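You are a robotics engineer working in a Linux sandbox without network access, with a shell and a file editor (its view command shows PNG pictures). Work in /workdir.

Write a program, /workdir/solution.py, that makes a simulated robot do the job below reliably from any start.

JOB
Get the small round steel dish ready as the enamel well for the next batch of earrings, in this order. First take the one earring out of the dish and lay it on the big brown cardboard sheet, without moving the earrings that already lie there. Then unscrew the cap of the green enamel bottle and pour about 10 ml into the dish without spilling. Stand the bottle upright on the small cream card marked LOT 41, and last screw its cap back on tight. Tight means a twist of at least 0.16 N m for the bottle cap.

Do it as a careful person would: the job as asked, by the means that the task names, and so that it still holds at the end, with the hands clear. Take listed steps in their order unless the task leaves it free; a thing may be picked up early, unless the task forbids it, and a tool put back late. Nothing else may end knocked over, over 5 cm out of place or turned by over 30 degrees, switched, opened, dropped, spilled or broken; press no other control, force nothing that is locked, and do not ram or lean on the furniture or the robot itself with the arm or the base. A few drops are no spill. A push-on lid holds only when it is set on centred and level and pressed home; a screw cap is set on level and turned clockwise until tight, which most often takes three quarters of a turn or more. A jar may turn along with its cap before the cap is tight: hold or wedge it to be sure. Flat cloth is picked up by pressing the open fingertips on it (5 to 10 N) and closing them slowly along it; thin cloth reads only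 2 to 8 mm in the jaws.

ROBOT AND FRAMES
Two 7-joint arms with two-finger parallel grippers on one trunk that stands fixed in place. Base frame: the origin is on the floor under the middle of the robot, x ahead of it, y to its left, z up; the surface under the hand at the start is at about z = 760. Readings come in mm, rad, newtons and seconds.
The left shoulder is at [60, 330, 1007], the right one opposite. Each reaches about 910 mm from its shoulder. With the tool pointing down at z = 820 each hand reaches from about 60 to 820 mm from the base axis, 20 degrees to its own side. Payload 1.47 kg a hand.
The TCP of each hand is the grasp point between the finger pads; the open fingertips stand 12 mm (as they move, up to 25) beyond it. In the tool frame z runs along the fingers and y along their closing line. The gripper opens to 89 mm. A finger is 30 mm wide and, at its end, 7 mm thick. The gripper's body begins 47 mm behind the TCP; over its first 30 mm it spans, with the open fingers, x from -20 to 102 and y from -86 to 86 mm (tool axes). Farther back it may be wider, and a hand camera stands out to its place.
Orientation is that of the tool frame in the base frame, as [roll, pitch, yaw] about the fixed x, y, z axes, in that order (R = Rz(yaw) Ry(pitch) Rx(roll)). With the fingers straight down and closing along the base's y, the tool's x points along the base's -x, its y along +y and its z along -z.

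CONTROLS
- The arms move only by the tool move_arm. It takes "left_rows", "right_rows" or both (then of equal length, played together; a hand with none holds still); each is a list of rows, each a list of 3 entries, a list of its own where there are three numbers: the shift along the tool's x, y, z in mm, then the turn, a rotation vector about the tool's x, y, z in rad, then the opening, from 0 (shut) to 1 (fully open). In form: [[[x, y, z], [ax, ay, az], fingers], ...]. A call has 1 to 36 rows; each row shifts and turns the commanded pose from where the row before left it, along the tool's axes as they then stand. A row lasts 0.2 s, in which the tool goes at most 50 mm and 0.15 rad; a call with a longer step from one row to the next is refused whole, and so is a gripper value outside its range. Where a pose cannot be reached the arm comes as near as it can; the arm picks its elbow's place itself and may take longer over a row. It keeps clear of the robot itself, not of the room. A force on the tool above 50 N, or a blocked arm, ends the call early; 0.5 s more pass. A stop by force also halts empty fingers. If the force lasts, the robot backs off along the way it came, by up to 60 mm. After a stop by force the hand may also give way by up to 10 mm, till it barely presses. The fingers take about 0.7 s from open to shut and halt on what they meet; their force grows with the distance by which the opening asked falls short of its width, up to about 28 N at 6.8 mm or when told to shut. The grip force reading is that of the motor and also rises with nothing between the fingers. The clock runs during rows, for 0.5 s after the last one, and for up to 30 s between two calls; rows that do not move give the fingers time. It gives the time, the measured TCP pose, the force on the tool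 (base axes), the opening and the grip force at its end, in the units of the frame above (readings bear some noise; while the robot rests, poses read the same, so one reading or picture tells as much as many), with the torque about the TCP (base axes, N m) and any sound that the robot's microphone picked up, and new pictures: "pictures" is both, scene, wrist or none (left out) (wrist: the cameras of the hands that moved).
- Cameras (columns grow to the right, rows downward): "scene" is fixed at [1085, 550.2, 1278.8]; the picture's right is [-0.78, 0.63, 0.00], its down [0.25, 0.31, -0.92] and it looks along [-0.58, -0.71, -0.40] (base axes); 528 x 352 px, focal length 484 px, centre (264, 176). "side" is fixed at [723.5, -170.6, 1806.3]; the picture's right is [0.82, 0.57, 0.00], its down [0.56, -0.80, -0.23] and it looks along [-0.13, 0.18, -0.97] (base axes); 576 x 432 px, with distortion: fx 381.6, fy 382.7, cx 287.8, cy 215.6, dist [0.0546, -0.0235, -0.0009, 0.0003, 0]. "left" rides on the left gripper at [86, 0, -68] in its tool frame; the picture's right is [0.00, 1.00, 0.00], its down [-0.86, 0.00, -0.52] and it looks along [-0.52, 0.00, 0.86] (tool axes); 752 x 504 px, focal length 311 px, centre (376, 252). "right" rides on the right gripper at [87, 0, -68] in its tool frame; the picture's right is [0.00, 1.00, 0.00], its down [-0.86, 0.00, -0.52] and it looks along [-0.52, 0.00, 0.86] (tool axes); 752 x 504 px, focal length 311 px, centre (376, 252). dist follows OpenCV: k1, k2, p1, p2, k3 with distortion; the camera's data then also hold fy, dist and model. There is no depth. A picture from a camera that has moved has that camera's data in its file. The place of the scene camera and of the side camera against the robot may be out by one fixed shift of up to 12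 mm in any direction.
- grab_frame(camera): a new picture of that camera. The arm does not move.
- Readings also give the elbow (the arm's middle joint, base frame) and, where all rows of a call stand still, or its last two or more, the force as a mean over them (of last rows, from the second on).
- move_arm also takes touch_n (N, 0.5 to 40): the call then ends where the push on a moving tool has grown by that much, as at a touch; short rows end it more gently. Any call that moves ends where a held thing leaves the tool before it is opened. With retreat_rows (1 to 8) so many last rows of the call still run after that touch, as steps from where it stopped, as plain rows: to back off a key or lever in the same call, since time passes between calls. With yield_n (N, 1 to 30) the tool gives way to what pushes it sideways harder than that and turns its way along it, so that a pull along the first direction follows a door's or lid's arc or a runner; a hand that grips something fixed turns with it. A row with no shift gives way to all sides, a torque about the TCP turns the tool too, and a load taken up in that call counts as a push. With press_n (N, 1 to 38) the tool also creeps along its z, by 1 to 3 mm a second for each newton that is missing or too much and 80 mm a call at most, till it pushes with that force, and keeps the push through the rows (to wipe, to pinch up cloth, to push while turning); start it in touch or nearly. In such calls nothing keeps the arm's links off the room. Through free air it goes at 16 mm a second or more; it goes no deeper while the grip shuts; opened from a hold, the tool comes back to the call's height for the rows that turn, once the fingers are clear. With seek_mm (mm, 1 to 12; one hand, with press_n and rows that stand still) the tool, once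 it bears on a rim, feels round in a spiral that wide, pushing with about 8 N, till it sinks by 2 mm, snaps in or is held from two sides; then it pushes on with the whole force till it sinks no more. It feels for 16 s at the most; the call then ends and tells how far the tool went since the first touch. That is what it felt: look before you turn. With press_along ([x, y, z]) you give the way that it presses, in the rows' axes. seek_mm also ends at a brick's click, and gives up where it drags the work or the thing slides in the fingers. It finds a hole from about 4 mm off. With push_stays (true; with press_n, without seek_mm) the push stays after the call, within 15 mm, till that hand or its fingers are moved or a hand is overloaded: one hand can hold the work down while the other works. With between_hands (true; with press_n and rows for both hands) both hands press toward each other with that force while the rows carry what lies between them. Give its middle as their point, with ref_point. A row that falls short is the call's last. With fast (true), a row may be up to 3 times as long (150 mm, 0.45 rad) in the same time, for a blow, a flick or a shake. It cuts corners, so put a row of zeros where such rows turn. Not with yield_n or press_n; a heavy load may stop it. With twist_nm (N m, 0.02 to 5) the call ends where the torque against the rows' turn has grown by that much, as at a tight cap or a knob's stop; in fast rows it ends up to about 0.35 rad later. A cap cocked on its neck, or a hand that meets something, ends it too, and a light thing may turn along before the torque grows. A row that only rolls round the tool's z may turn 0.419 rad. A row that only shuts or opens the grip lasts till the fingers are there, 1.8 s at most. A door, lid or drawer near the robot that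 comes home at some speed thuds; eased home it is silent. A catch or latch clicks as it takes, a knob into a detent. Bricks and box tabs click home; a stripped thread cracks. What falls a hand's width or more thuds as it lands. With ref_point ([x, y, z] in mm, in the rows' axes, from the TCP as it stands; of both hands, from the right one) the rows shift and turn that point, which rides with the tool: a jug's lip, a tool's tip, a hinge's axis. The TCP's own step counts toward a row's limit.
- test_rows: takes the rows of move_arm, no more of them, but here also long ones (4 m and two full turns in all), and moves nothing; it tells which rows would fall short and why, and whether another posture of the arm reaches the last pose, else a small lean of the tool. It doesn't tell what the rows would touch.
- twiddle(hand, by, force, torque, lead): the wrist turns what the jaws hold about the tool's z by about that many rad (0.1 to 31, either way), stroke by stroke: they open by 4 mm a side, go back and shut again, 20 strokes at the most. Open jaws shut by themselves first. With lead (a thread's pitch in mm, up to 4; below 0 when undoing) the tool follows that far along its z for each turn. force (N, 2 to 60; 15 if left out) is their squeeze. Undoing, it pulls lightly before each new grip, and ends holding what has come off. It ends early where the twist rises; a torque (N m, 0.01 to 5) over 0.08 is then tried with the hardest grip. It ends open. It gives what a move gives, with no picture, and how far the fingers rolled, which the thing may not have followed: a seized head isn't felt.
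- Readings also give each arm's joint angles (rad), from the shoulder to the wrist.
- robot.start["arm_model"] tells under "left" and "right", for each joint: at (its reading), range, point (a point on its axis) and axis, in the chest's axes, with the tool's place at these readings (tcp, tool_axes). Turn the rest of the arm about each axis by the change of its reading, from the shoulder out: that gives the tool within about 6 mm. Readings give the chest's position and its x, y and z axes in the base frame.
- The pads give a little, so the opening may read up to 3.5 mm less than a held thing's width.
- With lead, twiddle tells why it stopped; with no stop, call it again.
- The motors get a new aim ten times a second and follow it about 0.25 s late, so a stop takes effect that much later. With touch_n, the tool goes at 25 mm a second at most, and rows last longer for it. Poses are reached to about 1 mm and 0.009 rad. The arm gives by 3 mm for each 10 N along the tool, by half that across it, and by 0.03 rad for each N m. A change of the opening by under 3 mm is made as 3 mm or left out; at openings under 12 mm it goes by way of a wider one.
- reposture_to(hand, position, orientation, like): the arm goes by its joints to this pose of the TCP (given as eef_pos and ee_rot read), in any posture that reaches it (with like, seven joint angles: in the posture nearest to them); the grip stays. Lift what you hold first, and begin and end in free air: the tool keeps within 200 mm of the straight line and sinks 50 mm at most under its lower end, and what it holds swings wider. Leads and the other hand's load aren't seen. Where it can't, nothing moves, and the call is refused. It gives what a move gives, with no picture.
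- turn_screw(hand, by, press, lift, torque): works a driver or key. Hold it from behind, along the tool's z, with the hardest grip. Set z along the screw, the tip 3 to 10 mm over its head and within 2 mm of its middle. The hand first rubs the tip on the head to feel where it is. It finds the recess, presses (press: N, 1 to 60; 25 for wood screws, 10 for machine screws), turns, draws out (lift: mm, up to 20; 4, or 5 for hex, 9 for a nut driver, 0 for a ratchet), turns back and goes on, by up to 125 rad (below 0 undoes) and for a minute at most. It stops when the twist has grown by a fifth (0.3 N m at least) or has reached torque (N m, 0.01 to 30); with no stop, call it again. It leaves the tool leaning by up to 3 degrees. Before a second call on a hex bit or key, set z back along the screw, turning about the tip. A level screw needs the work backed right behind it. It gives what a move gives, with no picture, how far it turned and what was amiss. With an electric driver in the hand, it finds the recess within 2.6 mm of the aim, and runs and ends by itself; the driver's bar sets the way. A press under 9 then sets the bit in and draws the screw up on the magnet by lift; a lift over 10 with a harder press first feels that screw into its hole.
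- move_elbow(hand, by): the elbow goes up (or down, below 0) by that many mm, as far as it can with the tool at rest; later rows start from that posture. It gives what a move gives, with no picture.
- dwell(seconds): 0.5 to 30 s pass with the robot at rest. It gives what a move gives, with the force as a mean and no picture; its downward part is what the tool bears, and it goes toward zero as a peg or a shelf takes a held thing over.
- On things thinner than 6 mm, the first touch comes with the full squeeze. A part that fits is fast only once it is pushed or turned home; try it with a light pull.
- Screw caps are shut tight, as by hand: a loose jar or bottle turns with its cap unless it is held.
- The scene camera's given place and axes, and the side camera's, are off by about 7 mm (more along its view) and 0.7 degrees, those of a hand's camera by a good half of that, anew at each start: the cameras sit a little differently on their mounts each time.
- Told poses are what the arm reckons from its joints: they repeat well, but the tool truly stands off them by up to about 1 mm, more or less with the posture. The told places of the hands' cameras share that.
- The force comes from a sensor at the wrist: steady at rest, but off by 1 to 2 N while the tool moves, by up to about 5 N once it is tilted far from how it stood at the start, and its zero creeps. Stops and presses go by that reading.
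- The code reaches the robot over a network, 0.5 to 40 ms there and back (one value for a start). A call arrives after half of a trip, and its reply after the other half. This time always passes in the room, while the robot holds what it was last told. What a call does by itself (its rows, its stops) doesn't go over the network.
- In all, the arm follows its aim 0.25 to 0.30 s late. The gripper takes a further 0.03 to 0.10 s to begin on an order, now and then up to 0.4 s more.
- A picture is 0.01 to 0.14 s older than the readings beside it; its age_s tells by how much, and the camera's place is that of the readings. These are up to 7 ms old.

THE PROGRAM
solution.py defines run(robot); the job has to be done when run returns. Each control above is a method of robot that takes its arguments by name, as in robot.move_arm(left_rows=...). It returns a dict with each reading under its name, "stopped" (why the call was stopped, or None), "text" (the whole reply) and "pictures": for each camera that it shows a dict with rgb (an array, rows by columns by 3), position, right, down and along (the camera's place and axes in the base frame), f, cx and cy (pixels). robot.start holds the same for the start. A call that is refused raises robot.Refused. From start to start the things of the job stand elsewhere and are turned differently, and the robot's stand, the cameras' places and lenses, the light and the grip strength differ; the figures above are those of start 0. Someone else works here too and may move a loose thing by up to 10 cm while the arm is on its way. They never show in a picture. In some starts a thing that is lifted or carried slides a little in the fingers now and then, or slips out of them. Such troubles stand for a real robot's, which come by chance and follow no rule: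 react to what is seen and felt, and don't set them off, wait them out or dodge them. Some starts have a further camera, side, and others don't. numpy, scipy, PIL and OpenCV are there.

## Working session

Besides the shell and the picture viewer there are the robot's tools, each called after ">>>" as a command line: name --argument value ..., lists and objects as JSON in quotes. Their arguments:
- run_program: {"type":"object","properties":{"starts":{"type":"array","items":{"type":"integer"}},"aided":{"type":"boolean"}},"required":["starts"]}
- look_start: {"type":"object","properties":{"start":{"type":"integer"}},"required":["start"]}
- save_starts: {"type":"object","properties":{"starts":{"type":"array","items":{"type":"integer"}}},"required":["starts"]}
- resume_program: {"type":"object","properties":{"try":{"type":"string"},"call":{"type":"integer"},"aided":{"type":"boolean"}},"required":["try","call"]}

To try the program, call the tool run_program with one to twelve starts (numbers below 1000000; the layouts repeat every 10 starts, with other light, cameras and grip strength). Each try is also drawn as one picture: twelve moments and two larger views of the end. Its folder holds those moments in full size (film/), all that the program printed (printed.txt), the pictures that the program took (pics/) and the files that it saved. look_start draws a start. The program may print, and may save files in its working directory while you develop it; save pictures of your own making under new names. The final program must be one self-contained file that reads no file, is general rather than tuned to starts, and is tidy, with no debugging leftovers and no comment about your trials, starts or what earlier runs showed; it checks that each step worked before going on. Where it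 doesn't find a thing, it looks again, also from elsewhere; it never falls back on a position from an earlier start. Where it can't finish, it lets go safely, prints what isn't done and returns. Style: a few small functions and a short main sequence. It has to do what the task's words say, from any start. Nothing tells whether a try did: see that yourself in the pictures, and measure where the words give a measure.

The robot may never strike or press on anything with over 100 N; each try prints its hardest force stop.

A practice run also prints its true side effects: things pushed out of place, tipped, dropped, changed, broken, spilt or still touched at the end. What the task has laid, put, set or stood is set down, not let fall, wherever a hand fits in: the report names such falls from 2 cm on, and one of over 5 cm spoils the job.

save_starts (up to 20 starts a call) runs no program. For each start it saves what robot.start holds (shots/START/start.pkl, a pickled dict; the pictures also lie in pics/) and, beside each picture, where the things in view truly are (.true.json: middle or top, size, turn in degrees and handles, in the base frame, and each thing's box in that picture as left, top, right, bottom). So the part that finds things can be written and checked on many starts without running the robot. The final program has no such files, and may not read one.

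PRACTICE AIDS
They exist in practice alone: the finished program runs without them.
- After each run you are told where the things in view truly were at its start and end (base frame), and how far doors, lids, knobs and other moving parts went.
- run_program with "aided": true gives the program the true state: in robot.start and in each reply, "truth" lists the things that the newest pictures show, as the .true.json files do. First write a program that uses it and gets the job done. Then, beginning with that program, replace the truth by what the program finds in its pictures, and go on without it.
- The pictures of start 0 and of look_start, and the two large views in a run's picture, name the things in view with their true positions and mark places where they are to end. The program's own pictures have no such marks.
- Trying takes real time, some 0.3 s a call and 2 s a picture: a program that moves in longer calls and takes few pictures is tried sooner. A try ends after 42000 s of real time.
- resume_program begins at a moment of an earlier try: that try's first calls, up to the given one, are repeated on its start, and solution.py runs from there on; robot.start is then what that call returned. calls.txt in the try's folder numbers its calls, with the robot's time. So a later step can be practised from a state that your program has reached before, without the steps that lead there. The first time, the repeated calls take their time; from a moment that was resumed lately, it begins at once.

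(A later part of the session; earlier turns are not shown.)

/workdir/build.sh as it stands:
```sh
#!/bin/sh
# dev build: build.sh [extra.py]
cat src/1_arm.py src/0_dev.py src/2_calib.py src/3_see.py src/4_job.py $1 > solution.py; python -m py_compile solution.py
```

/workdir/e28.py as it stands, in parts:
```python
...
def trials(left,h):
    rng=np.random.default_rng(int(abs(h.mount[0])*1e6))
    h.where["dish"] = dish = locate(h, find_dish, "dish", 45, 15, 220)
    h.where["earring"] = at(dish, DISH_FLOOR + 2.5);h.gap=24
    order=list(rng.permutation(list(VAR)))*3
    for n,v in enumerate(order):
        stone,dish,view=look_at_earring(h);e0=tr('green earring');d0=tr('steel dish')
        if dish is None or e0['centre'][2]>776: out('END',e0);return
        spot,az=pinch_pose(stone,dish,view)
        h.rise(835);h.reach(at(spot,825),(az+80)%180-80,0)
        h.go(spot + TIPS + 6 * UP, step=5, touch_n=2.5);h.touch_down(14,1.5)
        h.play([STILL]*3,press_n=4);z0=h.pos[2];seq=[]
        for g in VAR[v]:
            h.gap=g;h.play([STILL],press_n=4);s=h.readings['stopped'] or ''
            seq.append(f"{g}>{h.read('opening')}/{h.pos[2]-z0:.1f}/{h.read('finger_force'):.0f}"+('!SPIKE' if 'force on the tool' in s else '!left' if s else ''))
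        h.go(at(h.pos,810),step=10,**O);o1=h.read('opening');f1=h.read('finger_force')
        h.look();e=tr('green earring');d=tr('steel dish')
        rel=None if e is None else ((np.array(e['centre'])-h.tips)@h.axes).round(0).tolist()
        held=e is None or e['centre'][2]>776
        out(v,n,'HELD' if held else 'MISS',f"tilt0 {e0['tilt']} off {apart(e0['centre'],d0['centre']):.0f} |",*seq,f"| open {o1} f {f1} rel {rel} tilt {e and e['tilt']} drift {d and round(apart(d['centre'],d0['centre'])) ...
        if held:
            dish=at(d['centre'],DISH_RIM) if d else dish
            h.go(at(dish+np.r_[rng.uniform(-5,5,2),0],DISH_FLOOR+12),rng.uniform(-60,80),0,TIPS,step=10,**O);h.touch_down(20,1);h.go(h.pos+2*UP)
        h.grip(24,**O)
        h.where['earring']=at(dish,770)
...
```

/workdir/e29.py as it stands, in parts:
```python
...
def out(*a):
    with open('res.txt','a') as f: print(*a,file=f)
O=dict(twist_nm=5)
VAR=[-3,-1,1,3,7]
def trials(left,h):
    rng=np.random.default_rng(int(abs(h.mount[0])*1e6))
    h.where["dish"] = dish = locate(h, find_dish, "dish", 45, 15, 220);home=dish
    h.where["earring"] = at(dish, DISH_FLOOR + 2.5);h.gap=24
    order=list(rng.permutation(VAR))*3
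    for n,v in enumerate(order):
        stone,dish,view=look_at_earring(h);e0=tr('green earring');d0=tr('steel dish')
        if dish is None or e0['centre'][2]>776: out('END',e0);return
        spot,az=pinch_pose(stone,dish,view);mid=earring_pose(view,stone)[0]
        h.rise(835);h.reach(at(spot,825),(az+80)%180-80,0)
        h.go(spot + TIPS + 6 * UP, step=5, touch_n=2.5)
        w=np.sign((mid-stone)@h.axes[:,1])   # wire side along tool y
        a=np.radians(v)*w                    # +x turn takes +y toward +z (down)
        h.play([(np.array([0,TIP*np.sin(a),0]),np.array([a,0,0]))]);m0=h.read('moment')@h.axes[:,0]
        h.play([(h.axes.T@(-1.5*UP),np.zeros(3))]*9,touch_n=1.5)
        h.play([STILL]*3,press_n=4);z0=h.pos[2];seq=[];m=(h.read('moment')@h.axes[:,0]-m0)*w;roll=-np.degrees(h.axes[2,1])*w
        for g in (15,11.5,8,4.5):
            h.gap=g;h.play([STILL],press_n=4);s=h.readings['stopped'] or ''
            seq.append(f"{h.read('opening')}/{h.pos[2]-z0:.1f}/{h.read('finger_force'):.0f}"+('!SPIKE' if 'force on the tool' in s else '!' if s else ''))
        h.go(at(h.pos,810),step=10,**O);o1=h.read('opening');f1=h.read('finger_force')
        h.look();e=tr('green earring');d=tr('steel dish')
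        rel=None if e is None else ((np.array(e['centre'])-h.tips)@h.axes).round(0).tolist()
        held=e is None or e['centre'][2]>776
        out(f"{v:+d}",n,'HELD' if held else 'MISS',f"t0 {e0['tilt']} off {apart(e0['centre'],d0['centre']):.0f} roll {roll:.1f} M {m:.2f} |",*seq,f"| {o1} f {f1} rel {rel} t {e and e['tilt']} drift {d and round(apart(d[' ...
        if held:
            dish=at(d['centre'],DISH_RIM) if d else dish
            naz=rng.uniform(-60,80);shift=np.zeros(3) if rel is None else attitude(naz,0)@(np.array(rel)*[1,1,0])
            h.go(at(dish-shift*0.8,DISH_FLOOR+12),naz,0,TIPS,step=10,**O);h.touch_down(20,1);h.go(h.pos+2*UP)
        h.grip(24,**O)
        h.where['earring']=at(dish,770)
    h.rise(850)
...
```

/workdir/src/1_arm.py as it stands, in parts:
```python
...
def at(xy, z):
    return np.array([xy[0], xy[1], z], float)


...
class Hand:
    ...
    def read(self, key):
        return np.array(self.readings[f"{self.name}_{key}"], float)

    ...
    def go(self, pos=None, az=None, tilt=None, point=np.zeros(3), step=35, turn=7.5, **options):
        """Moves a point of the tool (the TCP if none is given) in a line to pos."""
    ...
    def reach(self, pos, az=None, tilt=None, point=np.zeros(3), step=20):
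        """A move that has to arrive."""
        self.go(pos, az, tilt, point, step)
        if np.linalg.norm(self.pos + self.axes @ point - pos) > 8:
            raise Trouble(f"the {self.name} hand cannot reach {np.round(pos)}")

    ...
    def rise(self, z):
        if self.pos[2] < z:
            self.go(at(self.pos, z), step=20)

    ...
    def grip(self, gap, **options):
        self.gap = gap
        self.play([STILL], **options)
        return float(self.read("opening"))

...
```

```bash
cd /workdir
python - <<'EOF'
s=open('e29.py').read()
s=s.replace("VAR=[-3,-1,1,3,7]","VAR={'a':(-3,(15,11.5,8,4.5,0)),'b':(-5,(15,11.5,8,4.5,0)),'c':(-8,(15,11.5,8,4.5,0)),'d':(-4,(0,)),'e':(-4,(9,0))}")
s=s.replace("order=list(rng.permutation(VAR))*3","order=list(rng.permutation(list(VAR)))*3")
s=s.replace("for n,v in enumerate(order):","for n,name in enumerate(order):\n        v,gaps=VAR[name]")
s=s.replace("for g in (15,11.5,8,4.5):","for g in gaps:")
s=s.replace('out(f"{v:+d}",n,','out(name,n,')
s=s.replace("h.rise(835);h.reach(at(spot,825),(az+80)%180-80,0)","h.go(at(h.pos,835),**O);h.go(at(spot,825),(az+80)%180-80,0,**O)")
s=s.replace("h.grip(24,**O)\n","h.grip(24,**O);h.go(at(h.pos,836),**O)\n")
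open('e30.py','w').write(s)
EOF
./build.sh e30.py; cat > v/pin.py <<'EOF'
import sys,glob,re,collections
rows=[]
for d in sorted(glob.glob(f'runs/{sys.argv[1]}_*')):
    for l in open(d+'/res.txt'):
        if l.startswith('END'): print(d,l[:150]);continue
        w=l.split();t0=int(w[4]);off=int(w[6]);flat=min(t0,180-t0)<20
        rows.append((w[0],'flat<=8' if flat and off<=8 else 'flat>8' if flat else 'up',w[2]=='HELD','SPIKE' in l,d[-3:]+' '+l.strip(),int(w[-1]) if w[-1]!='None' else 0))
for key in sorted({r[:2] for r in rows}):
    rs=[r for r in rows if r[:2]==key]
    print(key,f"{sum(r[2] for r in rs)}/{len(rs)} spikes {sum(r[3] for r in rs)} drift {sum(r[5] for r in rs)/len(rs):.1f}")
    for r in rs:
        if (not r[2] or r[3] or len(sys.argv)>2) and key[1]!='up': print('     ',r[4])
EOF
```

```text
(no output)
```

>>> run_program --starts '[110,111,112,113,114,115,116,117,118,119]' --aided true

```text
start 110: the program ran to its end; ended at 392 s after 342 calls; force stops 1, the hardest at 50 N; side effects: none; picture: runs/051_start110/film.png
truly, at the start (base frame, mm): green earring middle [590.0, -61.0, 769.0], turned 90.0 degrees; cardboard sheet middle [758.0, -184.0, 762.0], turned 90.0 degrees; green enamel bottle middle [639.0, 145.0, 806.0], turned -72.0 degrees; steel dish middle [590.0, -60.0, 774.0], turned 90.0 degrees; lot card middle [480.0, 20.0, 760.0], turned 90.0 degrees; bottle cap middle [515.0, 330.0, 852.0], turned 90.0 degrees; bottle cap middle [570.0, 275.0, 852.0], turned 90.0 degrees; black enamel bottle middle [515.0, 330.0, 808.0], turned 90.0 degrees; bottle cap middle [575.0, 385.0, 852.0], turned 90.0 degrees; bottle cap middle [510.0, 450.0, 864.0], turned -90.0 degrees; yellow enamel bottle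 middle [570.0, 275.0, 808.0], turned 90.0 degrees; bottle cap middle [639.0, 145.0, 848.0], turned -72.0 degrees; white enamel bottle middle [575.0, 385.0, 808.0], turned 90.0 degrees; hardener bottle middle [510.0, 450.0, 814.0], turned -90.0 degrees; spray button middle [685.0, 86.0, 861.0], slid to -0.0 (shut 0.0, open 5.0); thinner spray bottle middle [685.0, 86.0, 805.0], turned 30.0 degrees
truly, at the end (base frame, mm): green earring middle [590.0, -63.0, 769.0], turned -31.0 degrees; cardboard sheet middle [758.0, -184.0, 762.0], turned 90.0 degrees; green enamel bottle middle [639.0, 145.0, 806.0], turned -72.0 degrees; steel dish middle [597.0, -58.0, 774.0], turned 40.0 degrees; lot card middle [480.0, 20.0, 760.0], turned 90.0 degrees; red earring middle [713.0, -25.0, 772.0], turned -55.0 degrees; red earring middle [712.0, -34.0, 768.0], turned -22.0 degrees; red earring middle [713.0, -35.0, 762.0], turned -101.0 degrees; red earring middle [715.0, -26.0, 769.0], turned -87.0 degrees; red earring middle [712.0, -23.0, 762.0], turned 94.0 degrees; red earring middle [716.0, -27.0, 764.0], turned -7.0 degrees; red earring middle [717.0, -12.0, 765.0], turned 136.0 degrees; red earring middle [726.0, -39.0, 771.0], turned 82.0 degrees; red earring middle [722.0, -35.0, 766.0], turned -50.0 degrees; red earring middle [726.0, -18.0, 770.0], turned -125.0 degrees; red earring middle [726.0, -34.0, 769.0], turned 25.0 degrees
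truly, parts that move: spray button slides from 0 (shut) to 5 (open) mm: -0 at the start, -0 to -0 on the way, -0 at the end
Done.

start 111: the program ran to its end; ended at 366 s after 336 calls; force stops 0; side effects: earring dish was pushed out of place; picture: runs/051_start111/film.png
truly, at the start (base frame, mm): green earring middle [640.0, -60.0, 769.0], turned 90.0 degrees; cardboard sheet middle [808.0, -183.0, 762.0], turned 90.0 degrees; green enamel bottle middle [718.0, 210.0, 806.0], turned 7.0 degrees; steel dish middle [640.0, -60.0, 774.0], turned 90.0 degrees; lot card middle [532.0, 69.0, 760.0], turned -114.0 degrees; bottle cap middle [565.0, 330.0, 852.0], turned 90.0 degrees; bottle cap middle [620.0, 275.0, 852.0], turned 90.0 degrees; black enamel bottle middle [565.0, 330.0, 808.0], turned 90.0 degrees; bottle cap middle [560.0, 450.0, 864.0], turned -90.0 degrees; yellow enamel bottle middle [620.0, 275.0, 808.0], turned 90.0 degrees; bottle cap middle [625.0, 385.0, 852.0], turned 90.0 degrees; hardener bottle middle [560.0, 450.0, 814.0], turned -90.0 degrees; white enamel bottle middle [625.0, 385.0, 808.0], turned 90.0 degrees; bottle cap middle [718.0, 210.0, 848.0], turned 7.0 degrees; spray button middle [735.0, 87.0, 861.0], slid to -0.0 (shut 0.0, open 5.0); wooden stirrer middle [565.0, 547.0, 828.0], turned 90.0 degrees
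truly, at the end (base frame, mm): green earring middle [547.0, -113.0, 773.0], turned 9.0 degrees; cardboard sheet middle [808.0, -183.0, 762.0], turned 90.0 degrees; green enamel bottle middle [718.0, 210.0, 806.0], turned 7.0 degrees; steel dish middle [551.0, -87.0, 774.0], turned 96.0 degrees; lot card middle [532.0, 69.0, 760.0], turned -114.0 degrees; red earring middle [763.0, -24.0, 772.0], turned -55.0 degrees; red earring middle [762.0, -33.0, 768.0], turned -22.0 degrees; red earring middle [767.0, -12.0, 765.0], turned 136.0 degrees; red earring middle [776.0, -38.0, 771.0], turned 82.0 degrees; bottle cap middle [565.0, 330.0, 852.0], turned 90.0 degrees; red earring middle [776.0, -17.0, 770.0], turned -125.0 degrees; red earring middle [776.0, -34.0, 769.0], turned 25.0 degrees; red earring middle [773.0, -12.0, 770.0], turned 30.0 degrees; red earring middle [782.0, -24.0, 765.0], turned -86.0 degrees; spray button middle [735.0, 87.0, 861.0], slid to -0.0 (shut 0.0, open 5.0); red earring middle [788.0, -28.0, 767.0], turned -10.0 degrees
truly, parts that move: spray button slides from 0 (shut) to 5 (open) mm: -0 at the start, -0 to -0 on the way, -0 at the end
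Done.

start 112: the program ran to its end; ended at 391 s after 355 calls; force stops 0; side effects: none; picture: runs/051_start112/film.png
truly, at the start (base frame, mm): cardboard sheet middle [758.0, -184.0, 762.0], turned 90.0 degrees; green enamel bottle middle [802.0, 65.0, 806.0], turned -55.0 degrees; steel dish middle [590.0, -60.0, 774.0], turned 90.0 degrees; lot card middle [483.0, -7.0, 760.0], turned 8.0 degrees; bottle cap middle [570.0, 275.0, 852.0], turned 90.0 degrees; bottle cap middle [515.0, 330.0, 852.0], turned 90.0 degrees; yellow enamel bottle middle [570.0, 275.0, 808.0], turned 90.0 degrees; spray button middle [685.0, 86.0, 861.0], slid to -0.0 (shut 0.0, open 5.0); black enamel bottle middle [515.0, 330.0, 808.0], turned 90.0 degrees; bottle cap middle [575.0, 385.0, 852.0], turned 90.0 degrees; thinner spray bottle middle [685.0, 86.0, 805.0], turned 30.0 degrees; bottle cap middle [510.0, 450.0, 864.0], turned -90.0 degrees; bottle cap middle [742.0, 125.0, 837.0], turned 90.0 degrees; white enamel bottle middle [575.0, 385.0, 808.0], turned 90.0 degrees
truly, at the end (base frame, mm): green earring middle [624.0, -69.0, 769.0], turned -97.0 degrees; cardboard sheet middle [758.0, -184.0, 762.0], turned 90.0 degrees; green enamel bottle middle [802.0, 65.0, 806.0], turned -55.0 degrees; steel dish middle [628.0, -76.0, 774.0], turned 85.0 degrees; lot card middle [483.0, -7.0, 760.0], turned 8.0 degrees; red earring middle [713.0, -25.0, 772.0], turned -55.0 degrees; red earring middle [712.0, -34.0, 768.0], turned -22.0 degrees; red earring middle [713.0, -35.0, 762.0], turned -101.0 degrees; red earring middle [715.0, -26.0, 769.0], turned -87.0 degrees; red earring middle [726.0, -39.0, 771.0], turned 82.0 degrees; red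 earring middle [722.0, -35.0, 766.0], turned -50.0 degrees; red earring middle [712.0, -23.0, 762.0], turned 94.0 degrees; red earring middle [716.0, -27.0, 764.0], turned -7.0 degrees; red earring middle [726.0, -34.0, 769.0], turned 25.0 degrees; red earring middle [726.0, -18.0, 770.0], turned -125.0 degrees; red earring middle [717.0, -12.0, 765.0], turned 136.0 degrees
truly, parts that move: spray button slides from 0 (shut) to 5 (open) mm: -0 at the start, -0 to -0 on the way, -0 at the end
Done.

start 113: the program ran to its end; ended at 398 s after 357 calls; force stops 0; side effects: none; picture: runs/051_start113/film.png
truly, at the start (base frame, mm): green earring middle [640.0, -110.0, 769.0], turned 90.0 degrees; cardboard sheet middle [808.0, -233.0, 762.0], turned 90.0 degrees; green enamel bottle middle [875.0, 190.0, 806.0], turned -125.0 degrees; steel dish middle [640.0, -110.0, 774.0], turned 90.0 degrees; lot card middle [530.0, -30.0, 760.0], turned 90.0 degrees; bottle cap middle [565.0, 280.0, 852.0], turned 90.0 degrees; bottle cap middle [620.0, 225.0, 852.0], turned 90.0 degrees; black enamel bottle middle [565.0, 280.0, 808.0], turned 90.0 degrees; bottle cap middle [560.0, 400.0, 864.0], turned -90.0 degrees; yellow enamel bottle middle [620.0, 225.0, 808.0], turned 90.0 degrees; bottle cap middle [625.0, 335.0, 852.0], turned 90.0 degrees; white enamel bottle middle [625.0, 335.0, 808.0], turned 90.0 degrees; hardener bottle middle [560.0, 400.0, 814.0], turned -90.0 degrees; spray button middle [735.0, 37.0, 861.0], slid to -0.0 (shut 0.0, open 5.0); wooden stirrer middle [565.0, 497.0, 828.0], turned 90.0 degrees; mixing cup middle [735.0, 270.0, 786.0], turned 90.0 degrees
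truly, at the end (base frame, mm): green earring middle [647.0, -108.0, 769.0], turned -132.0 degrees; cardboard sheet middle [808.0, -233.0, 762.0], turned 90.0 degrees; green enamel bottle middle [875.0, 190.0, 806.0], turned -125.0 degrees; steel dish middle [645.0, -119.0, 774.0], turned 83.0 degrees; lot card middle [530.0, -30.0, 760.0], turned 90.0 degrees; red earring middle [763.0, -74.0, 772.0], turned -55.0 degrees; red earring middle [762.0, -83.0, 768.0], turned -22.0 degrees; red earring middle [763.0, -84.0, 762.0], turned -101.0 degrees; red earring middle [765.0, -75.0, 769.0], turned -87.0 degrees; red earring middle [762.0, -73.0, 762.0], turned 94.0 degrees; red earring middle [766.0, -76.0, 764.0], turned -7.0 degrees; red earring middle [776.0, -88.0, 771.0], turned 82.0 degrees; red earring middle [772.0, -85.0, 766.0], turned -49.0 degrees; red earring middle [767.0, -62.0, 765.0], turned 136.0 degrees; red earring middle [776.0, -67.0, 770.0], turned -125.0 degrees; red earring middle [776.0, -84.0, 769.0], turned 25.0 degrees
truly, parts that move: spray button slides from 0 (shut) to 5 (open) mm: -0 at the start, -0 to -0 on the way, -0 at the end
Done.

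start 114: the program ran to its end; ended at 392 s after 348 calls; force stops 3, the hardest at 57 N; side effects: none; picture: runs/051_start114/film.png
truly, at the start (base frame, mm): green earring middle [590.0, -111.0, 769.0], turned 90.0 degrees; cardboard sheet middle [758.0, -234.0, 762.0], turned 90.0 degrees; green enamel bottle middle [828.0, 103.0, 806.0], turned -35.0 degrees; steel dish middle [590.0, -110.0, 774.0], turned 90.0 degrees; lot card middle [471.0, 1.0, 760.0], turned 84.0 degrees; bottle cap middle [515.0, 280.0, 852.0], turned 90.0 degrees; bottle cap middle [570.0, 225.0, 852.0], turned 90.0 degrees; black enamel bottle middle [515.0, 280.0, 808.0], turned 90.0 degrees; bottle cap middle [575.0, 335.0, 852.0], turned 90.0 degrees; yellow enamel bottle middle [570.0, 225.0, 808.0], turned 90.0 degrees; bottle cap middle [510.0, 400.0, 864.0], turned -90.0 degrees; white enamel bottle middle [575.0, 335.0, 808.0], turned 90.0 degrees; hardener bottle middle [510.0, 400.0, 814.0], turned -90.0 degrees; spray button middle [685.0, 36.0, 861.0], slid to -0.0 (shut 0.0, open 5.0); mixing cup middle [685.0, 270.0, 786.0], turned 90.0 degrees; wooden stirrer middle [515.0, 497.0, 828.0], turned 90.0 degrees
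truly, at the end (base frame, mm): green earring middle [602.0, -173.0, 772.0], turned 29.0 degrees; cardboard sheet middle [758.0, -234.0, 762.0], turned 90.0 degrees; green enamel bottle middle [828.0, 103.0, 806.0], turned -35.0 degrees; steel dish middle [609.0, -147.0, 774.0], turned 93.0 degrees; lot card middle [471.0, 1.0, 760.0], turned 84.0 degrees; red earring middle [712.0, -84.0, 768.0], turned -22.0 degrees; red earring middle [713.0, -85.0, 762.0], turned -101.0 degrees; red earring middle [713.0, -75.0, 772.0], turned -55.0 degrees; red earring middle [715.0, -76.0, 769.0], turned -87.0 degrees; red earring middle [726.0, -89.0, 771.0], turned 82.0 degrees; red earring middle [722.0, -85.0, 766.0], turned -50.0 degrees; red earring middle [716.0, -77.0, 764.0], turned -7.0 degrees; red earring middle [712.0, -73.0, 762.0], turned 94.0 degrees; red earring middle [726.0, -84.0, 769.0], turned 25.0 degrees; red earring middle [726.0, -68.0, 770.0], turned -125.0 degrees; red earring middle [717.0, -62.0, 765.0], turned 136.0 degrees
truly, parts that move: spray button slides from 0 (shut) to 5 (open) mm: -0 at the start, -0 to -0 on the way, -0 at the end
Done.

start 115: the program ran to its end; ended at 405 s after 357 calls; force stops 0; side effects: none; picture: runs/051_start115/film.png
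truly, at the start (base frame, mm): green earring middle [590.0, -111.0, 769.0], turned 90.0 degrees; cardboard sheet middle [758.0, -234.0, 762.0], turned 90.0 degrees; green enamel bottle middle [887.0, 88.0, 806.0], turned 13.0 degrees; steel dish middle [590.0, -110.0, 774.0], turned 90.0 degrees; lot card middle [471.0, 8.0, 760.0], turned -178.0 degrees; bottle cap middle [515.0, 280.0, 852.0], turned 90.0 degrees; bottle cap middle [570.0, 225.0, 852.0], turned 90.0 degrees; black enamel bottle middle [515.0, 280.0, 808.0], turned 90.0 degrees; bottle cap middle [575.0, 335.0, 852.0], turned 90.0 degrees; bottle cap middle [510.0, 400.0, 864.0], turned -90.0 degrees; yellow enamel bottle middle [570.0, 225.0, 808.0], turned 90.0 degrees; white enamel bottle middle [575.0, 335.0, 808.0], turned 90.0 degrees; hardener bottle middle [510.0, 400.0, 814.0], turned -90.0 degrees; spray button middle [685.0, 36.0, 861.0], slid to -0.0 (shut 0.0, open 5.0); mixing cup middle [685.0, 270.0, 786.0], turned 90.0 degrees; wooden stirrer middle [515.0, 497.0, 828.0], turned 90.0 degrees
truly, at the end (base frame, mm): green earring middle [610.0, -128.0, 769.0], turned -107.0 degrees; cardboard sheet middle [758.0, -234.0, 762.0], turned 90.0 degrees; green enamel bottle middle [887.0, 88.0, 806.0], turned 13.0 degrees; steel dish middle [609.0, -114.0, 774.0], turned 71.0 degrees; lot card middle [471.0, 8.0, 760.0], turned -178.0 degrees; red earring middle [713.0, -75.0, 772.0], turned -55.0 degrees; red earring middle [712.0, -84.0, 768.0], turned -22.0 degrees; red earring middle [713.0, -85.0, 762.0], turned -101.0 degrees; red earring middle [715.0, -76.0, 769.0], turned -87.0 degrees; red earring middle [712.0, -73.0, 762.0], turned 94.0 degrees; red earring middle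 [726.0, -89.0, 771.0], turned 82.0 degrees; red earring middle [716.0, -77.0, 764.0], turned -7.0 degrees; red earring middle [722.0, -85.0, 766.0], turned -50.0 degrees; red earring middle [717.0, -62.0, 765.0], turned 136.0 degrees; red earring middle [726.0, -68.0, 770.0], turned -125.0 degrees; red earring middle [726.0, -84.0, 769.0], turned 25.0 degrees
truly, parts that move: spray button slides from 0 (shut) to 5 (open) mm: -0 at the start, -0 to -0 on the way, -0 at the end
Done.

start 116: the program ran to its end; ended at 391 s after 354 calls; force stops 1, the hardest at 50 N; side effects: earring dish was pushed out of place; picture: runs/051_start116/film.png
truly, at the start (base frame, mm): cardboard sheet middle [758.0, -183.0, 762.0], turned 90.0 degrees; green enamel bottle middle [818.0, 239.0, 806.0], turned -128.0 degrees; steel dish middle [590.0, -60.0, 774.0], turned 90.0 degrees; lot card middle [488.0, -102.0, 760.0], turned 0.0 degrees; bottle cap middle [515.0, 330.0, 852.0], turned 90.0 degrees; bottle cap middle [570.0, 275.0, 852.0], turned 90.0 degrees; black enamel bottle middle [515.0, 330.0, 808.0], turned 90.0 degrees; bottle cap middle [575.0, 385.0, 852.0], turned 90.0 degrees; bottle cap middle [510.0, 450.0, 864.0], turned -90.0 degrees; yellow enamel bottle middle [570.0, 275.0, 808.0], turned 90.0 degrees; white enamel bottle middle [575.0, 385.0, 808.0], turned 90.0 degrees; hardener bottle middle [510.0, 450.0, 814.0], turned -90.0 degrees; spray button middle [685.0, 87.0, 861.0], slid to -0.0 (shut 0.0, open 5.0); wooden stirrer middle [515.0, 547.0, 828.0], turned 90.0 degrees; thinner spray bottle middle [685.0, 87.0, 805.0], turned 30.0 degrees; mixing cup middle [685.0, 320.0, 786.0], turned 90.0 degrees
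truly, at the end (base frame, mm): green earring middle [596.0, -130.0, 769.0], turned 31.0 degrees; cardboard sheet middle [758.0, -183.0, 762.0], turned 90.0 degrees; green enamel bottle middle [818.0, 239.0, 806.0], turned -128.0 degrees; steel dish middle [598.0, -128.0, 774.0], turned 87.0 degrees; lot card middle [488.0, -102.0, 760.0], turned 0.0 degrees; red earring middle [713.0, -34.0, 762.0], turned -101.0 degrees; red earring middle [712.0, -33.0, 768.0], turned -22.0 degrees; red earring middle [713.0, -24.0, 772.0], turned -55.0 degrees; red earring middle [715.0, -25.0, 769.0], turned -87.0 degrees; red earring middle [722.0, -35.0, 766.0], turned -49.0 degrees; red earring middle [726.0, -38.0, 771.0], turned 82.0 degrees; red earring middle [716.0, -26.0, 764.0], turned -7.0 degrees; red earring middle [712.0, -23.0, 762.0], turned 94.0 degrees; red earring middle [726.0, -34.0, 769.0], turned 25.0 degrees; red earring middle [726.0, -17.0, 770.0], turned -125.0 degrees; red earring middle [731.0, -32.0, 763.0], turned -48.0 degrees
truly, parts that move: spray button slides from 0 (shut) to 5 (open) mm: -0 at the start, -0 to -0 on the way, -0 at the end
Done.

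start 117: the program ran to its end; ended at 414 s after 352 calls; force stops 1, the hardest at 50 N; side effects: earring dish was pushed out of place; picture: runs/051_start117/film.png
truly, at the start (base frame, mm): cardboard sheet middle [808.0, -184.0, 762.0], turned 90.0 degrees; green enamel bottle middle [542.0, 141.0, 806.0], turned -92.0 degrees; steel dish middle [640.0, -60.0, 774.0], turned 90.0 degrees; lot card middle [542.0, 58.0, 760.0], turned -104.0 degrees; bottle cap middle [542.0, 141.0, 848.0], turned -92.0 degrees; bottle cap middle [565.0, 330.0, 852.0], turned 90.0 degrees; bottle cap middle [620.0, 275.0, 852.0], turned 90.0 degrees; black enamel bottle middle [565.0, 330.0, 808.0], turned 90.0 degrees; bottle cap middle [560.0, 450.0, 864.0], turned -90.0 degrees; yellow enamel bottle middle [620.0, 275.0, 808.0], turned 90.0 degrees; bottle cap middle [625.0, 385.0, 852.0], turned 90.0 degrees
truly, at the end (base frame, mm): green earring middle [686.0, -101.0, 769.0], turned 57.0 degrees; cardboard sheet middle [811.0, -184.0, 762.0], turned 89.0 degrees; green enamel bottle middle [542.0, 141.0, 806.0], turned -92.0 degrees; steel dish middle [683.0, -96.0, 774.0], turned 102.0 degrees; lot card middle [542.0, 58.0, 760.0], turned -104.0 degrees; red earring middle [762.0, -34.0, 768.0], turned -22.0 degrees; red earring middle [763.0, -25.0, 772.0], turned -55.0 degrees; red earring middle [763.0, -35.0, 762.0], turned -101.0 degrees; red earring middle [765.0, -26.0, 769.0], turned -87.0 degrees; red earring middle [776.0, -39.0, 771.0], turned 82.0 degrees; red earring middle [772.0, -35.0, 766.0], turned -50.0 degrees; red earring middle [766.0, -27.0, 764.0], turned -7.0 degrees; red earring middle [762.0, -23.0, 762.0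], turned 94.0 degrees; red earring middle [776.0, -34.0, 769.0], turned 25.0 degrees; red earring middle [776.0, -18.0, 770.0], turned -125.0 degrees; red earring middle [767.0, -12.0, 765.0], turned 136.0 degrees
truly, parts that move: spray button slides from 0 (shut) to 5 (open) mm: -0 at the start, -0 to -0 on the way, -0 at the end
Done.

start 118: the program ran to its end; ended at 416 s after 351 calls; force stops 0; side effects: none; picture: runs/051_start118/film.png
truly, at the start (base frame, mm): green earring middle [590.0, -60.0, 769.0], turned 90.0 degrees; cardboard sheet middle [758.0, -183.0, 762.0], turned 90.0 degrees; green enamel bottle middle [587.0, 220.0, 806.0], turned 35.0 degrees; steel dish middle [590.0, -60.0, 774.0], turned 90.0 degrees; lot card middle [480.0, 20.0, 760.0], turned 90.0 degrees; bottle cap middle [515.0, 330.0, 852.0], turned 90.0 degrees; bottle cap middle [570.0, 275.0, 852.0], turned 90.0 degrees; bottle cap middle [587.0, 220.0, 848.0], turned 35.0 degrees; black enamel bottle middle [515.0, 330.0, 808.0], turned 90.0 degrees; bottle cap middle [510.0, 450.0, 864.0], turned -90.0 degrees; bottle cap middle [575.0, 385.0, 852.0], turned 90.0 degrees; yellow enamel bottle middle [570.0, 275.0, 808.0], turned 90.0 degrees; white enamel bottle middle [575.0, 385.0, 808.0], turned 90.0 degrees; hardener bottle middle [510.0, 450.0, 814.0], turned -90.0 degrees; spray button middle [685.0, 87.0, 861.0], slid to -0.0 (shut 0.0, open 5.0); red earring middle [713.0, -24.0, 772.0], turned -55.0 degrees
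truly, at the end (base frame, mm): green earring middle [593.0, -82.0, 769.0], turned 133.0 degrees; cardboard sheet middle [758.0, -183.0, 762.0], turned 90.0 degrees; green enamel bottle middle [587.0, 220.0, 806.0], turned 35.0 degrees; steel dish middle [592.0, -63.0, 774.0], turned 87.0 degrees; lot card middle [480.0, 20.0, 760.0], turned 90.0 degrees; red earring middle [713.0, -24.0, 772.0], turned -55.0 degrees; red earring middle [712.0, -33.0, 768.0], turned -22.0 degrees; red earring middle [712.0, -23.0, 762.0], turned 94.0 degrees; red earring middle [726.0, -38.0, 771.0], turned 82.0 degrees; red earring middle [717.0, -12.0, 765.0], turned 136.0 degrees; red earring middle [726.0, -17.0, 770.0], turned -125.0 degrees; red earring middle [726.0, -34.0, 769.0], turned 25.0 degrees; red earring middle [723.0, -12.0, 770.0], turned 30.0 degrees; red earring middle [732.0, -24.0, 765.0], turned -86.0 degrees; red earring middle [740.0, -32.0, 766.0], turned -63.0 degrees; red earring middle [738.0, -28.0, 767.0], turned -10.0 degrees
truly, parts that move: spray button slides from 0 (shut) to 5 (open) mm: -0 at the start, -0 to -0 on the way, -0 at the end
Done.

start 119: the program ran to its end; ended at 366 s after 330 calls; force stops 0; side effects: earring dish was pushed out of place; picture: runs/051_start119/film.png
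truly, at the start (base frame, mm): green earring middle [590.0, -10.0, 769.0], turned 90.0 degrees; cardboard sheet middle [758.0, -133.0, 762.0], turned 90.0 degrees; green enamel bottle middle [677.0, 252.0, 806.0], turned 153.0 degrees; steel dish middle [590.0, -10.0, 774.0], turned 90.0 degrees; lot card middle [511.0, 104.0, 760.0], turned 76.0 degrees; bottle cap middle [515.0, 380.0, 852.0], turned 90.0 degrees; bottle cap middle [570.0, 325.0, 852.0], turned 90.0 degrees; black enamel bottle middle [515.0, 380.0, 808.0], turned 90.0 degrees; yellow enamel bottle middle [570.0, 325.0, 808.0], turned 90.0 degrees; bottle cap middle [575.0, 435.0, 852.0], turned 90.0 degrees; bottle cap middle [677.0, 252.0, 848.0], turned 153.0 degrees; spray button middle [684.0, 137.0, 861.0], slid to -0.0 (shut 0.0, open 5.0); bottle cap middle [510.0, 500.0, 864.0], turned -90.0 degrees; white enamel bottle middle [575.0, 435.0, 808.0], turned 90.0 degrees; thinner spray bottle middle [684.0, 137.0, 805.0], turned 30.0 degrees; hardener bottle middle [510.0, 500.0, 814.0], turned -90.0 degrees
truly, at the end (base frame, mm): green earring middle [593.0, -110.0, 769.0], turned -17.0 degrees; cardboard sheet middle [758.0, -133.0, 762.0], turned 90.0 degrees; green enamel bottle middle [677.0, 252.0, 806.0], turned 153.0 degrees; steel dish middle [584.0, -90.0, 774.0], turned 103.0 degrees; lot card middle [511.0, 104.0, 760.0], turned 76.0 degrees; red earring middle [713.0, 16.0, 762.0], turned -101.0 degrees; red earring middle [712.0, 17.0, 768.0], turned -22.0 degrees; red earring middle [712.0, 26.0, 772.0], turned -55.0 degrees; red earring middle [715.0, 25.0, 769.0], turned -87.0 degrees; red earring middle [722.0, 15.0, 766.0], turned -49.0 degrees; red earring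 middle [726.0, 12.0, 771.0], turned 82.0 degrees; red earring middle [716.0, 24.0, 764.0], turned -7.0 degrees; red earring middle [712.0, 27.0, 762.0], turned 94.0 degrees; red earring middle [726.0, 16.0, 769.0], turned 25.0 degrees; red earring middle [731.0, 18.0, 763.0], turned -48.0 degrees; red earring middle [726.0, 33.0, 770.0], turned -125.0 degrees
truly, parts that move: spray button slides from 0 (shut) to 5 (open) mm: -0 at the start, -0 to -0 on the way, -0 at the end
Done.
```

```bash
cd /workdir; python v/pin.py 051
```

```text
('a', 'flat<=8') 8/11 spikes 3 drift 3.5
      110 a 7 MISS t0 166 off 5 roll -2.8 M 0.04 | 14.7/-0.1/0 11.3/-0.3/0 8.1/1.0/0! 3.7/4.2/0!SPIKE 0.0/3.7/22 | 0.0 f 23.3 rel [2.0, 13.0, 14.0] t 166 drift 2
      114 a 10 MISS t0 14 off 1 roll -2.8 M 0.09 | 15.2/-0.2/0 11.2/-0.3/0 5.9/0.7/8 4.0/2.5/0!SPIKE 0.0/1.4/23 | 0.0 f 22.4 rel [-1.0, 27.0, 15.0] t 18 drift 7
      117 a 4 MISS t0 14 off 2 roll -2.8 M 0.22 | 15.2/-0.1/0 11.2/-0.3/0 10.5/0.4/0!SPIKE 5.2/4.5/0! 0.0/1.0/21 | 0.0 f 21.3 rel [-6.0, 15.0, 16.0] t 14 drift 12
('a', 'flat>8') 9/11 spikes 0 drift 5.4
      116 a 4 MISS t0 15 off 23 roll -3.1 M 0.09 | 14.8/0.0/0 11.9/-0.2/0 7.2/-0.5/3 3.5/-1.0/0! 0.0/-1.4/22 | 0.0 f 22.8 rel [-31.0, -0.0, 15.0] t 16 drift 17
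      118 a 1 MISS t0 14 off 19 roll -2.6 M -0.02 | 14.7/-0.1/0 12.0/-0.3/0 4.4/1.4/6 3.7/4.6/0! 0.0/4.1/23 | 0.0 f 23.0 rel [7.0, 8.0, 15.0] t 14 drift 6
('a', 'up') 2/8 spikes 0 drift 11.0
('b', 'flat<=8') 11/14 spikes 0 drift 3.2
      113 b 12 MISS t0 166 off 3 roll -4.8 M 0.08 | 14.9/-0.1/0 10.8/-0.3/0 8.4/-0.3/2 2.8/1.5/25 2.5/1.5/24 | 0.0 f 6.3 rel [5.0, -20.0, 12.0] t 166 drift 4
      117 b 1 MISS t0 14 off 2 roll -4.5 M 0.03 | 15.2/-0.2/0 11.2/-0.5/0 8.8/-0.8/1 4.5/1.0/26 0.0/2.2/6! | 0.0 f 6.7 rel [-0.0, 21.0, 16.0] t 14 drift 4
      118 b 7 MISS t0 14 off 6 roll -4.8 M 0.14 | 15.2/0.1/0 11.3/-0.2/0 8.7/-0.2/0 2.1/1.8/18 0.0/3.8/1! | 0.0 f 0.9 rel [1.0, -9.0, 15.0] t 14 drift 5
('b', 'flat>8') 7/11 spikes 0 drift 4.9
      110 b 9 MISS t0 164 off 23 roll -4.6 M 0.08 | 15.2/0.0/0 12.9/0.1/4 8.1/2.3/0! 0.0/4.2/22 0.0/4.3/22 | 0.0 f 6.3 rel [-14.0, -4.0, 12.0] t 165 drift 2
      112 b 5 MISS t0 15 off 21 roll -4.4 M 0.09 | 15.2/0.2/1 12.0/0.1/2 6.4/1.2/2 0.0/4.2/22 0.0/4.2/21 | 0.0 f 6.9 rel [13.0, 3.0, 11.0] t 14 drift 7
      114 b 13 MISS t0 14 off 17 roll -5.0 M 0.01 | 14.7/-0.3/0 12.1/-0.7/0 8.4/-0.5/1 3.5/0.7/25 3.5/0.7/26 | 0.0 f 6.7 rel [9.0, 11.0, 13.0] t 14 drift 5
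      119 b 11 MISS t0 14 off 22 roll -4.6 M 0.14 | 14.9/-0.3/0 11.6/-0.5/0 7.6/-0.9/0 5.0/-1.1/0 0.0/-1.1/22 | 0.0 f 22.9 rel [16.0, 8.0, 13.0] t 14 drift 10
('b', 'up') 2/5 spikes 0 drift 10.8
('c', 'flat<=8') 15/16 spikes 0 drift 4.3
      110 c 3 MISS t0 14 off 5 roll -7.8 M 0.09 | 14.7/-0.4/0 12.0/-0.8/0 8.5/-1.0/0 3.7/-0.5/26 3.7/-0.5/25 | 0.0 f 6.4 rel [-2.0, -10.0, 13.0] t 166 drift 3
('c', 'flat>8') 6/10 spikes 0 drift 6.3
      110 c 8 MISS t0 166 off 13 roll -7.6 M 0.06 | 14.7/-0.6/0 11.5/-0.7/0 7.1/-0.4/0 3.7/-1.7/0 0.0/-2.4/23 | 0.0 f 22.4 rel [6.0, 19.0, 16.0] t 164 drift 5
      110 c 13 MISS t0 166 off 9 roll -7.7 M 0.02 | 14.7/-0.6/0 11.5/-0.7/0 7.6/-0.8/0 2.8/0.3/25 2.8/0.3/25 | 0.0 f 6.4 rel [-12.0, -18.0, 12.0] t 165 drift 4
      117 c 13 MISS t0 166 off 15 roll -7.6 M 0.05 | 14.5/-0.9/0 11.5/-0.9/0 8.5/-1.4/0 5.5/-0.2/18 5.5/-0.2/18 | 0.0 f 0.0 rel [7.0, 8.0, 12.0] t 166 drift 7
      119 c 10 MISS t0 14 off 22 roll -7.5 M 0.11 | 14.9/-0.1/0 11.6/-0.4/0 7.3/-0.9/0 4.3/-1.4/0 0.0/-2.1/22 | 0.0 f 22.1 rel [17.0, 9.0, 14.0] t 15 drift 10
('c', 'up') 1/4 spikes 0 drift 10.0
('d', 'flat<=8') 8/18 spikes 2 drift 2.6
      110 d 6 MISS t0 166 off 1 roll -3.4 M 0.01 | 0.0/4.0/23! | 0.0 f 22.5 rel [1.0, 6.0, 1.0] t 173 drift 2
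      112 d 9 MISS t0 14 off 3 roll -3.6 M 0.05 | 2.8/1.4/25 | 0.0 f 22.1 rel [-2.0, 13.0, 12.0] t 14 drift 4
      112 d 14 MISS t0 166 off 4 roll -4.1 M 0.07 | 0.0/3.2/22 | 0.0 f 21.0 rel [-0.0, -14.0, 12.0] t 166 drift 6
      113 d 9 MISS t0 14 off 2 roll -3.7 M 0.07 | 2.8/1.9/25 | 0.0 f 22.3 rel [-3.0, 18.0, 5.0] t 47 drift 1
      113 d 14 MISS t0 166 off 6 roll -4.0 M 0.14 | 0.0/4.0/23! | 0.0 f 22.5 rel [-1.0, -9.0, 15.0] t 166 drift 4
      114 d 7 MISS t0 14 off 2 roll -3.8 M 0.12 | 0.0/4.2/23!SPIKE | 0.0 f 22.5 rel [2.0, 10.0, 14.0] t 14 drift 2
      114 d 12 MISS t0 14 off 5 roll -3.8 M 0.04 | 0.0/0.2/22!SPIKE | 0.0 f 22.8 rel [-5.0, 21.0, 17.0] t 14 drift 3
      115 d 8 MISS t0 14 off 2 roll -3.6 M 0.11 | 2.4/2.2/24 | 0.0 f 21.9 rel [0.0, 7.0, 10.0] t 14 drift 2
      116 d 0 MISS t0 14 off 0 roll -3.8 M 0.05 | 0.0/3.8/22 | 0.0 f 22.6 rel [0.0, 9.0, 10.0] t 14 drift 1
      116 d 10 MISS t0 14 off 4 roll -3.4 M 0.06 | 0.0/3.8/23 | 0.0 f 23.3 rel [4.0, 12.0, 11.0] t 14 drift 2
('d', 'flat>8') 3/7 spikes 0 drift 7.0
      110 d 1 MISS t0 16 off 22 roll -3.7 M 0.07 | 0.0/3.5/23 | 0.0 f 22.3 rel [11.0, 7.0, 10.0] t 14 drift 7
      111 d 5 MISS t0 14 off 20 roll -3.6 M 0.04 | 0.0/-1.5/20 | 0.0 f 20.7 rel [-20.0, -15.0, 11.0] t 53 drift 10
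      118 d 5 MISS t0 14 off 22 roll -3.5 M 0.08 | 0.0/3.9/22 | 0.0 f 22.9 rel [13.0, 2.0, 9.0] t 13 drift 4
      119 d 13 MISS t0 15 off 23 roll -3.7 M 0.05 | 0.0/-0.6/23 | 0.0 f 22.9 rel [17.0, 10.0, 12.0] t 22 drift 5
('d', 'up') 2/5 spikes 0 drift 11.2
('e', 'flat<=8') 14/17 spikes 1 drift 3.6
      112 e 12 MISS t0 166 off 1 roll -4.0 M 0.03 | 10.0/-0.4/0 0.0/3.7/23! | 0.0 f 22.1 rel [-0.0, -11.0, 15.0] t 166 drift 3
      114 e 4 MISS t0 14 off 2 roll -4.1 M 0.12 | 8.4/-0.1/0 0.0/-1.6/20 | 0.0 f 20.3 rel [3.0, 19.0, 15.0] t 14 drift 6
      116 e 8 MISS t0 14 off 0 roll -3.6 M 0.11 | 8.4/-0.1/2 0.0/-1.7/3!SPIKE | 0.0 f 2.9 rel [-3.0, 38.0, 14.0] t 7 drift 14
('e', 'flat>8') 2/10 spikes 0 drift 4.6
      110 e 10 MISS t0 165 off 22 roll -3.5 M 0.08 | 8.1/1.2/0! 0.0/3.3/23 | 0.0 f 21.9 rel [-13.0, -11.0, 12.0] t 158 drift 6
      114 e 14 MISS t0 14 off 18 roll -3.5 M 0.06 | 9.9/-0.1/0 0.0/-1.7/22! | 0.0 f 22.0 rel [7.0, 22.0, 13.0] t 44 drift 3
      115 e 4 MISS t0 13 off 22 roll -3.5 M 0.10 | 8.4/0.0/0! 5.6/-0.1/24 | 4.9 f 1.5 rel [-10.0, 9.0, 10.0] t 55 drift 4
      117 e 2 MISS t0 14 off 17 roll -3.7 M 0.04 | 3.2/1.8/6 3.2/1.8/6 | 0.0 f 22.7 rel [5.0, 8.0, 13.0] t 14 drift 6
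      117 e 12 MISS t0 166 off 11 roll -4.0 M -0.02 | 8.8/-0.4/0 0.0/3.6/3 | 0.0 f 2.6 rel [-1.0, 9.0, 10.0] t 166 drift 2
      118 e 9 MISS t0 5 off 21 roll -4.1 M 0.10 | 6.9/0.5/5 6.0/0.4/3 | 0.0 f 22.9 rel [-10.0, -6.0, 13.0] t 14 drift 7
      118 e 14 MISS t0 166 off 16 roll -3.5 M 0.07 | 8.5/0.0/0 2.8/1.4/23 | 0.0 f 4.9 rel [3.0, 16.0, 12.0] t 166 drift 4
      119 e 12 MISS t0 14 off 22 roll -3.7 M 0.09 | 9.9/-0.2/0 0.0/-1.1/22 | 0.0 f 23.2 rel [18.0, 8.0, 14.0] t 15 drift 6
('e', 'up') 0/3 spikes 0 drift 13.0
```

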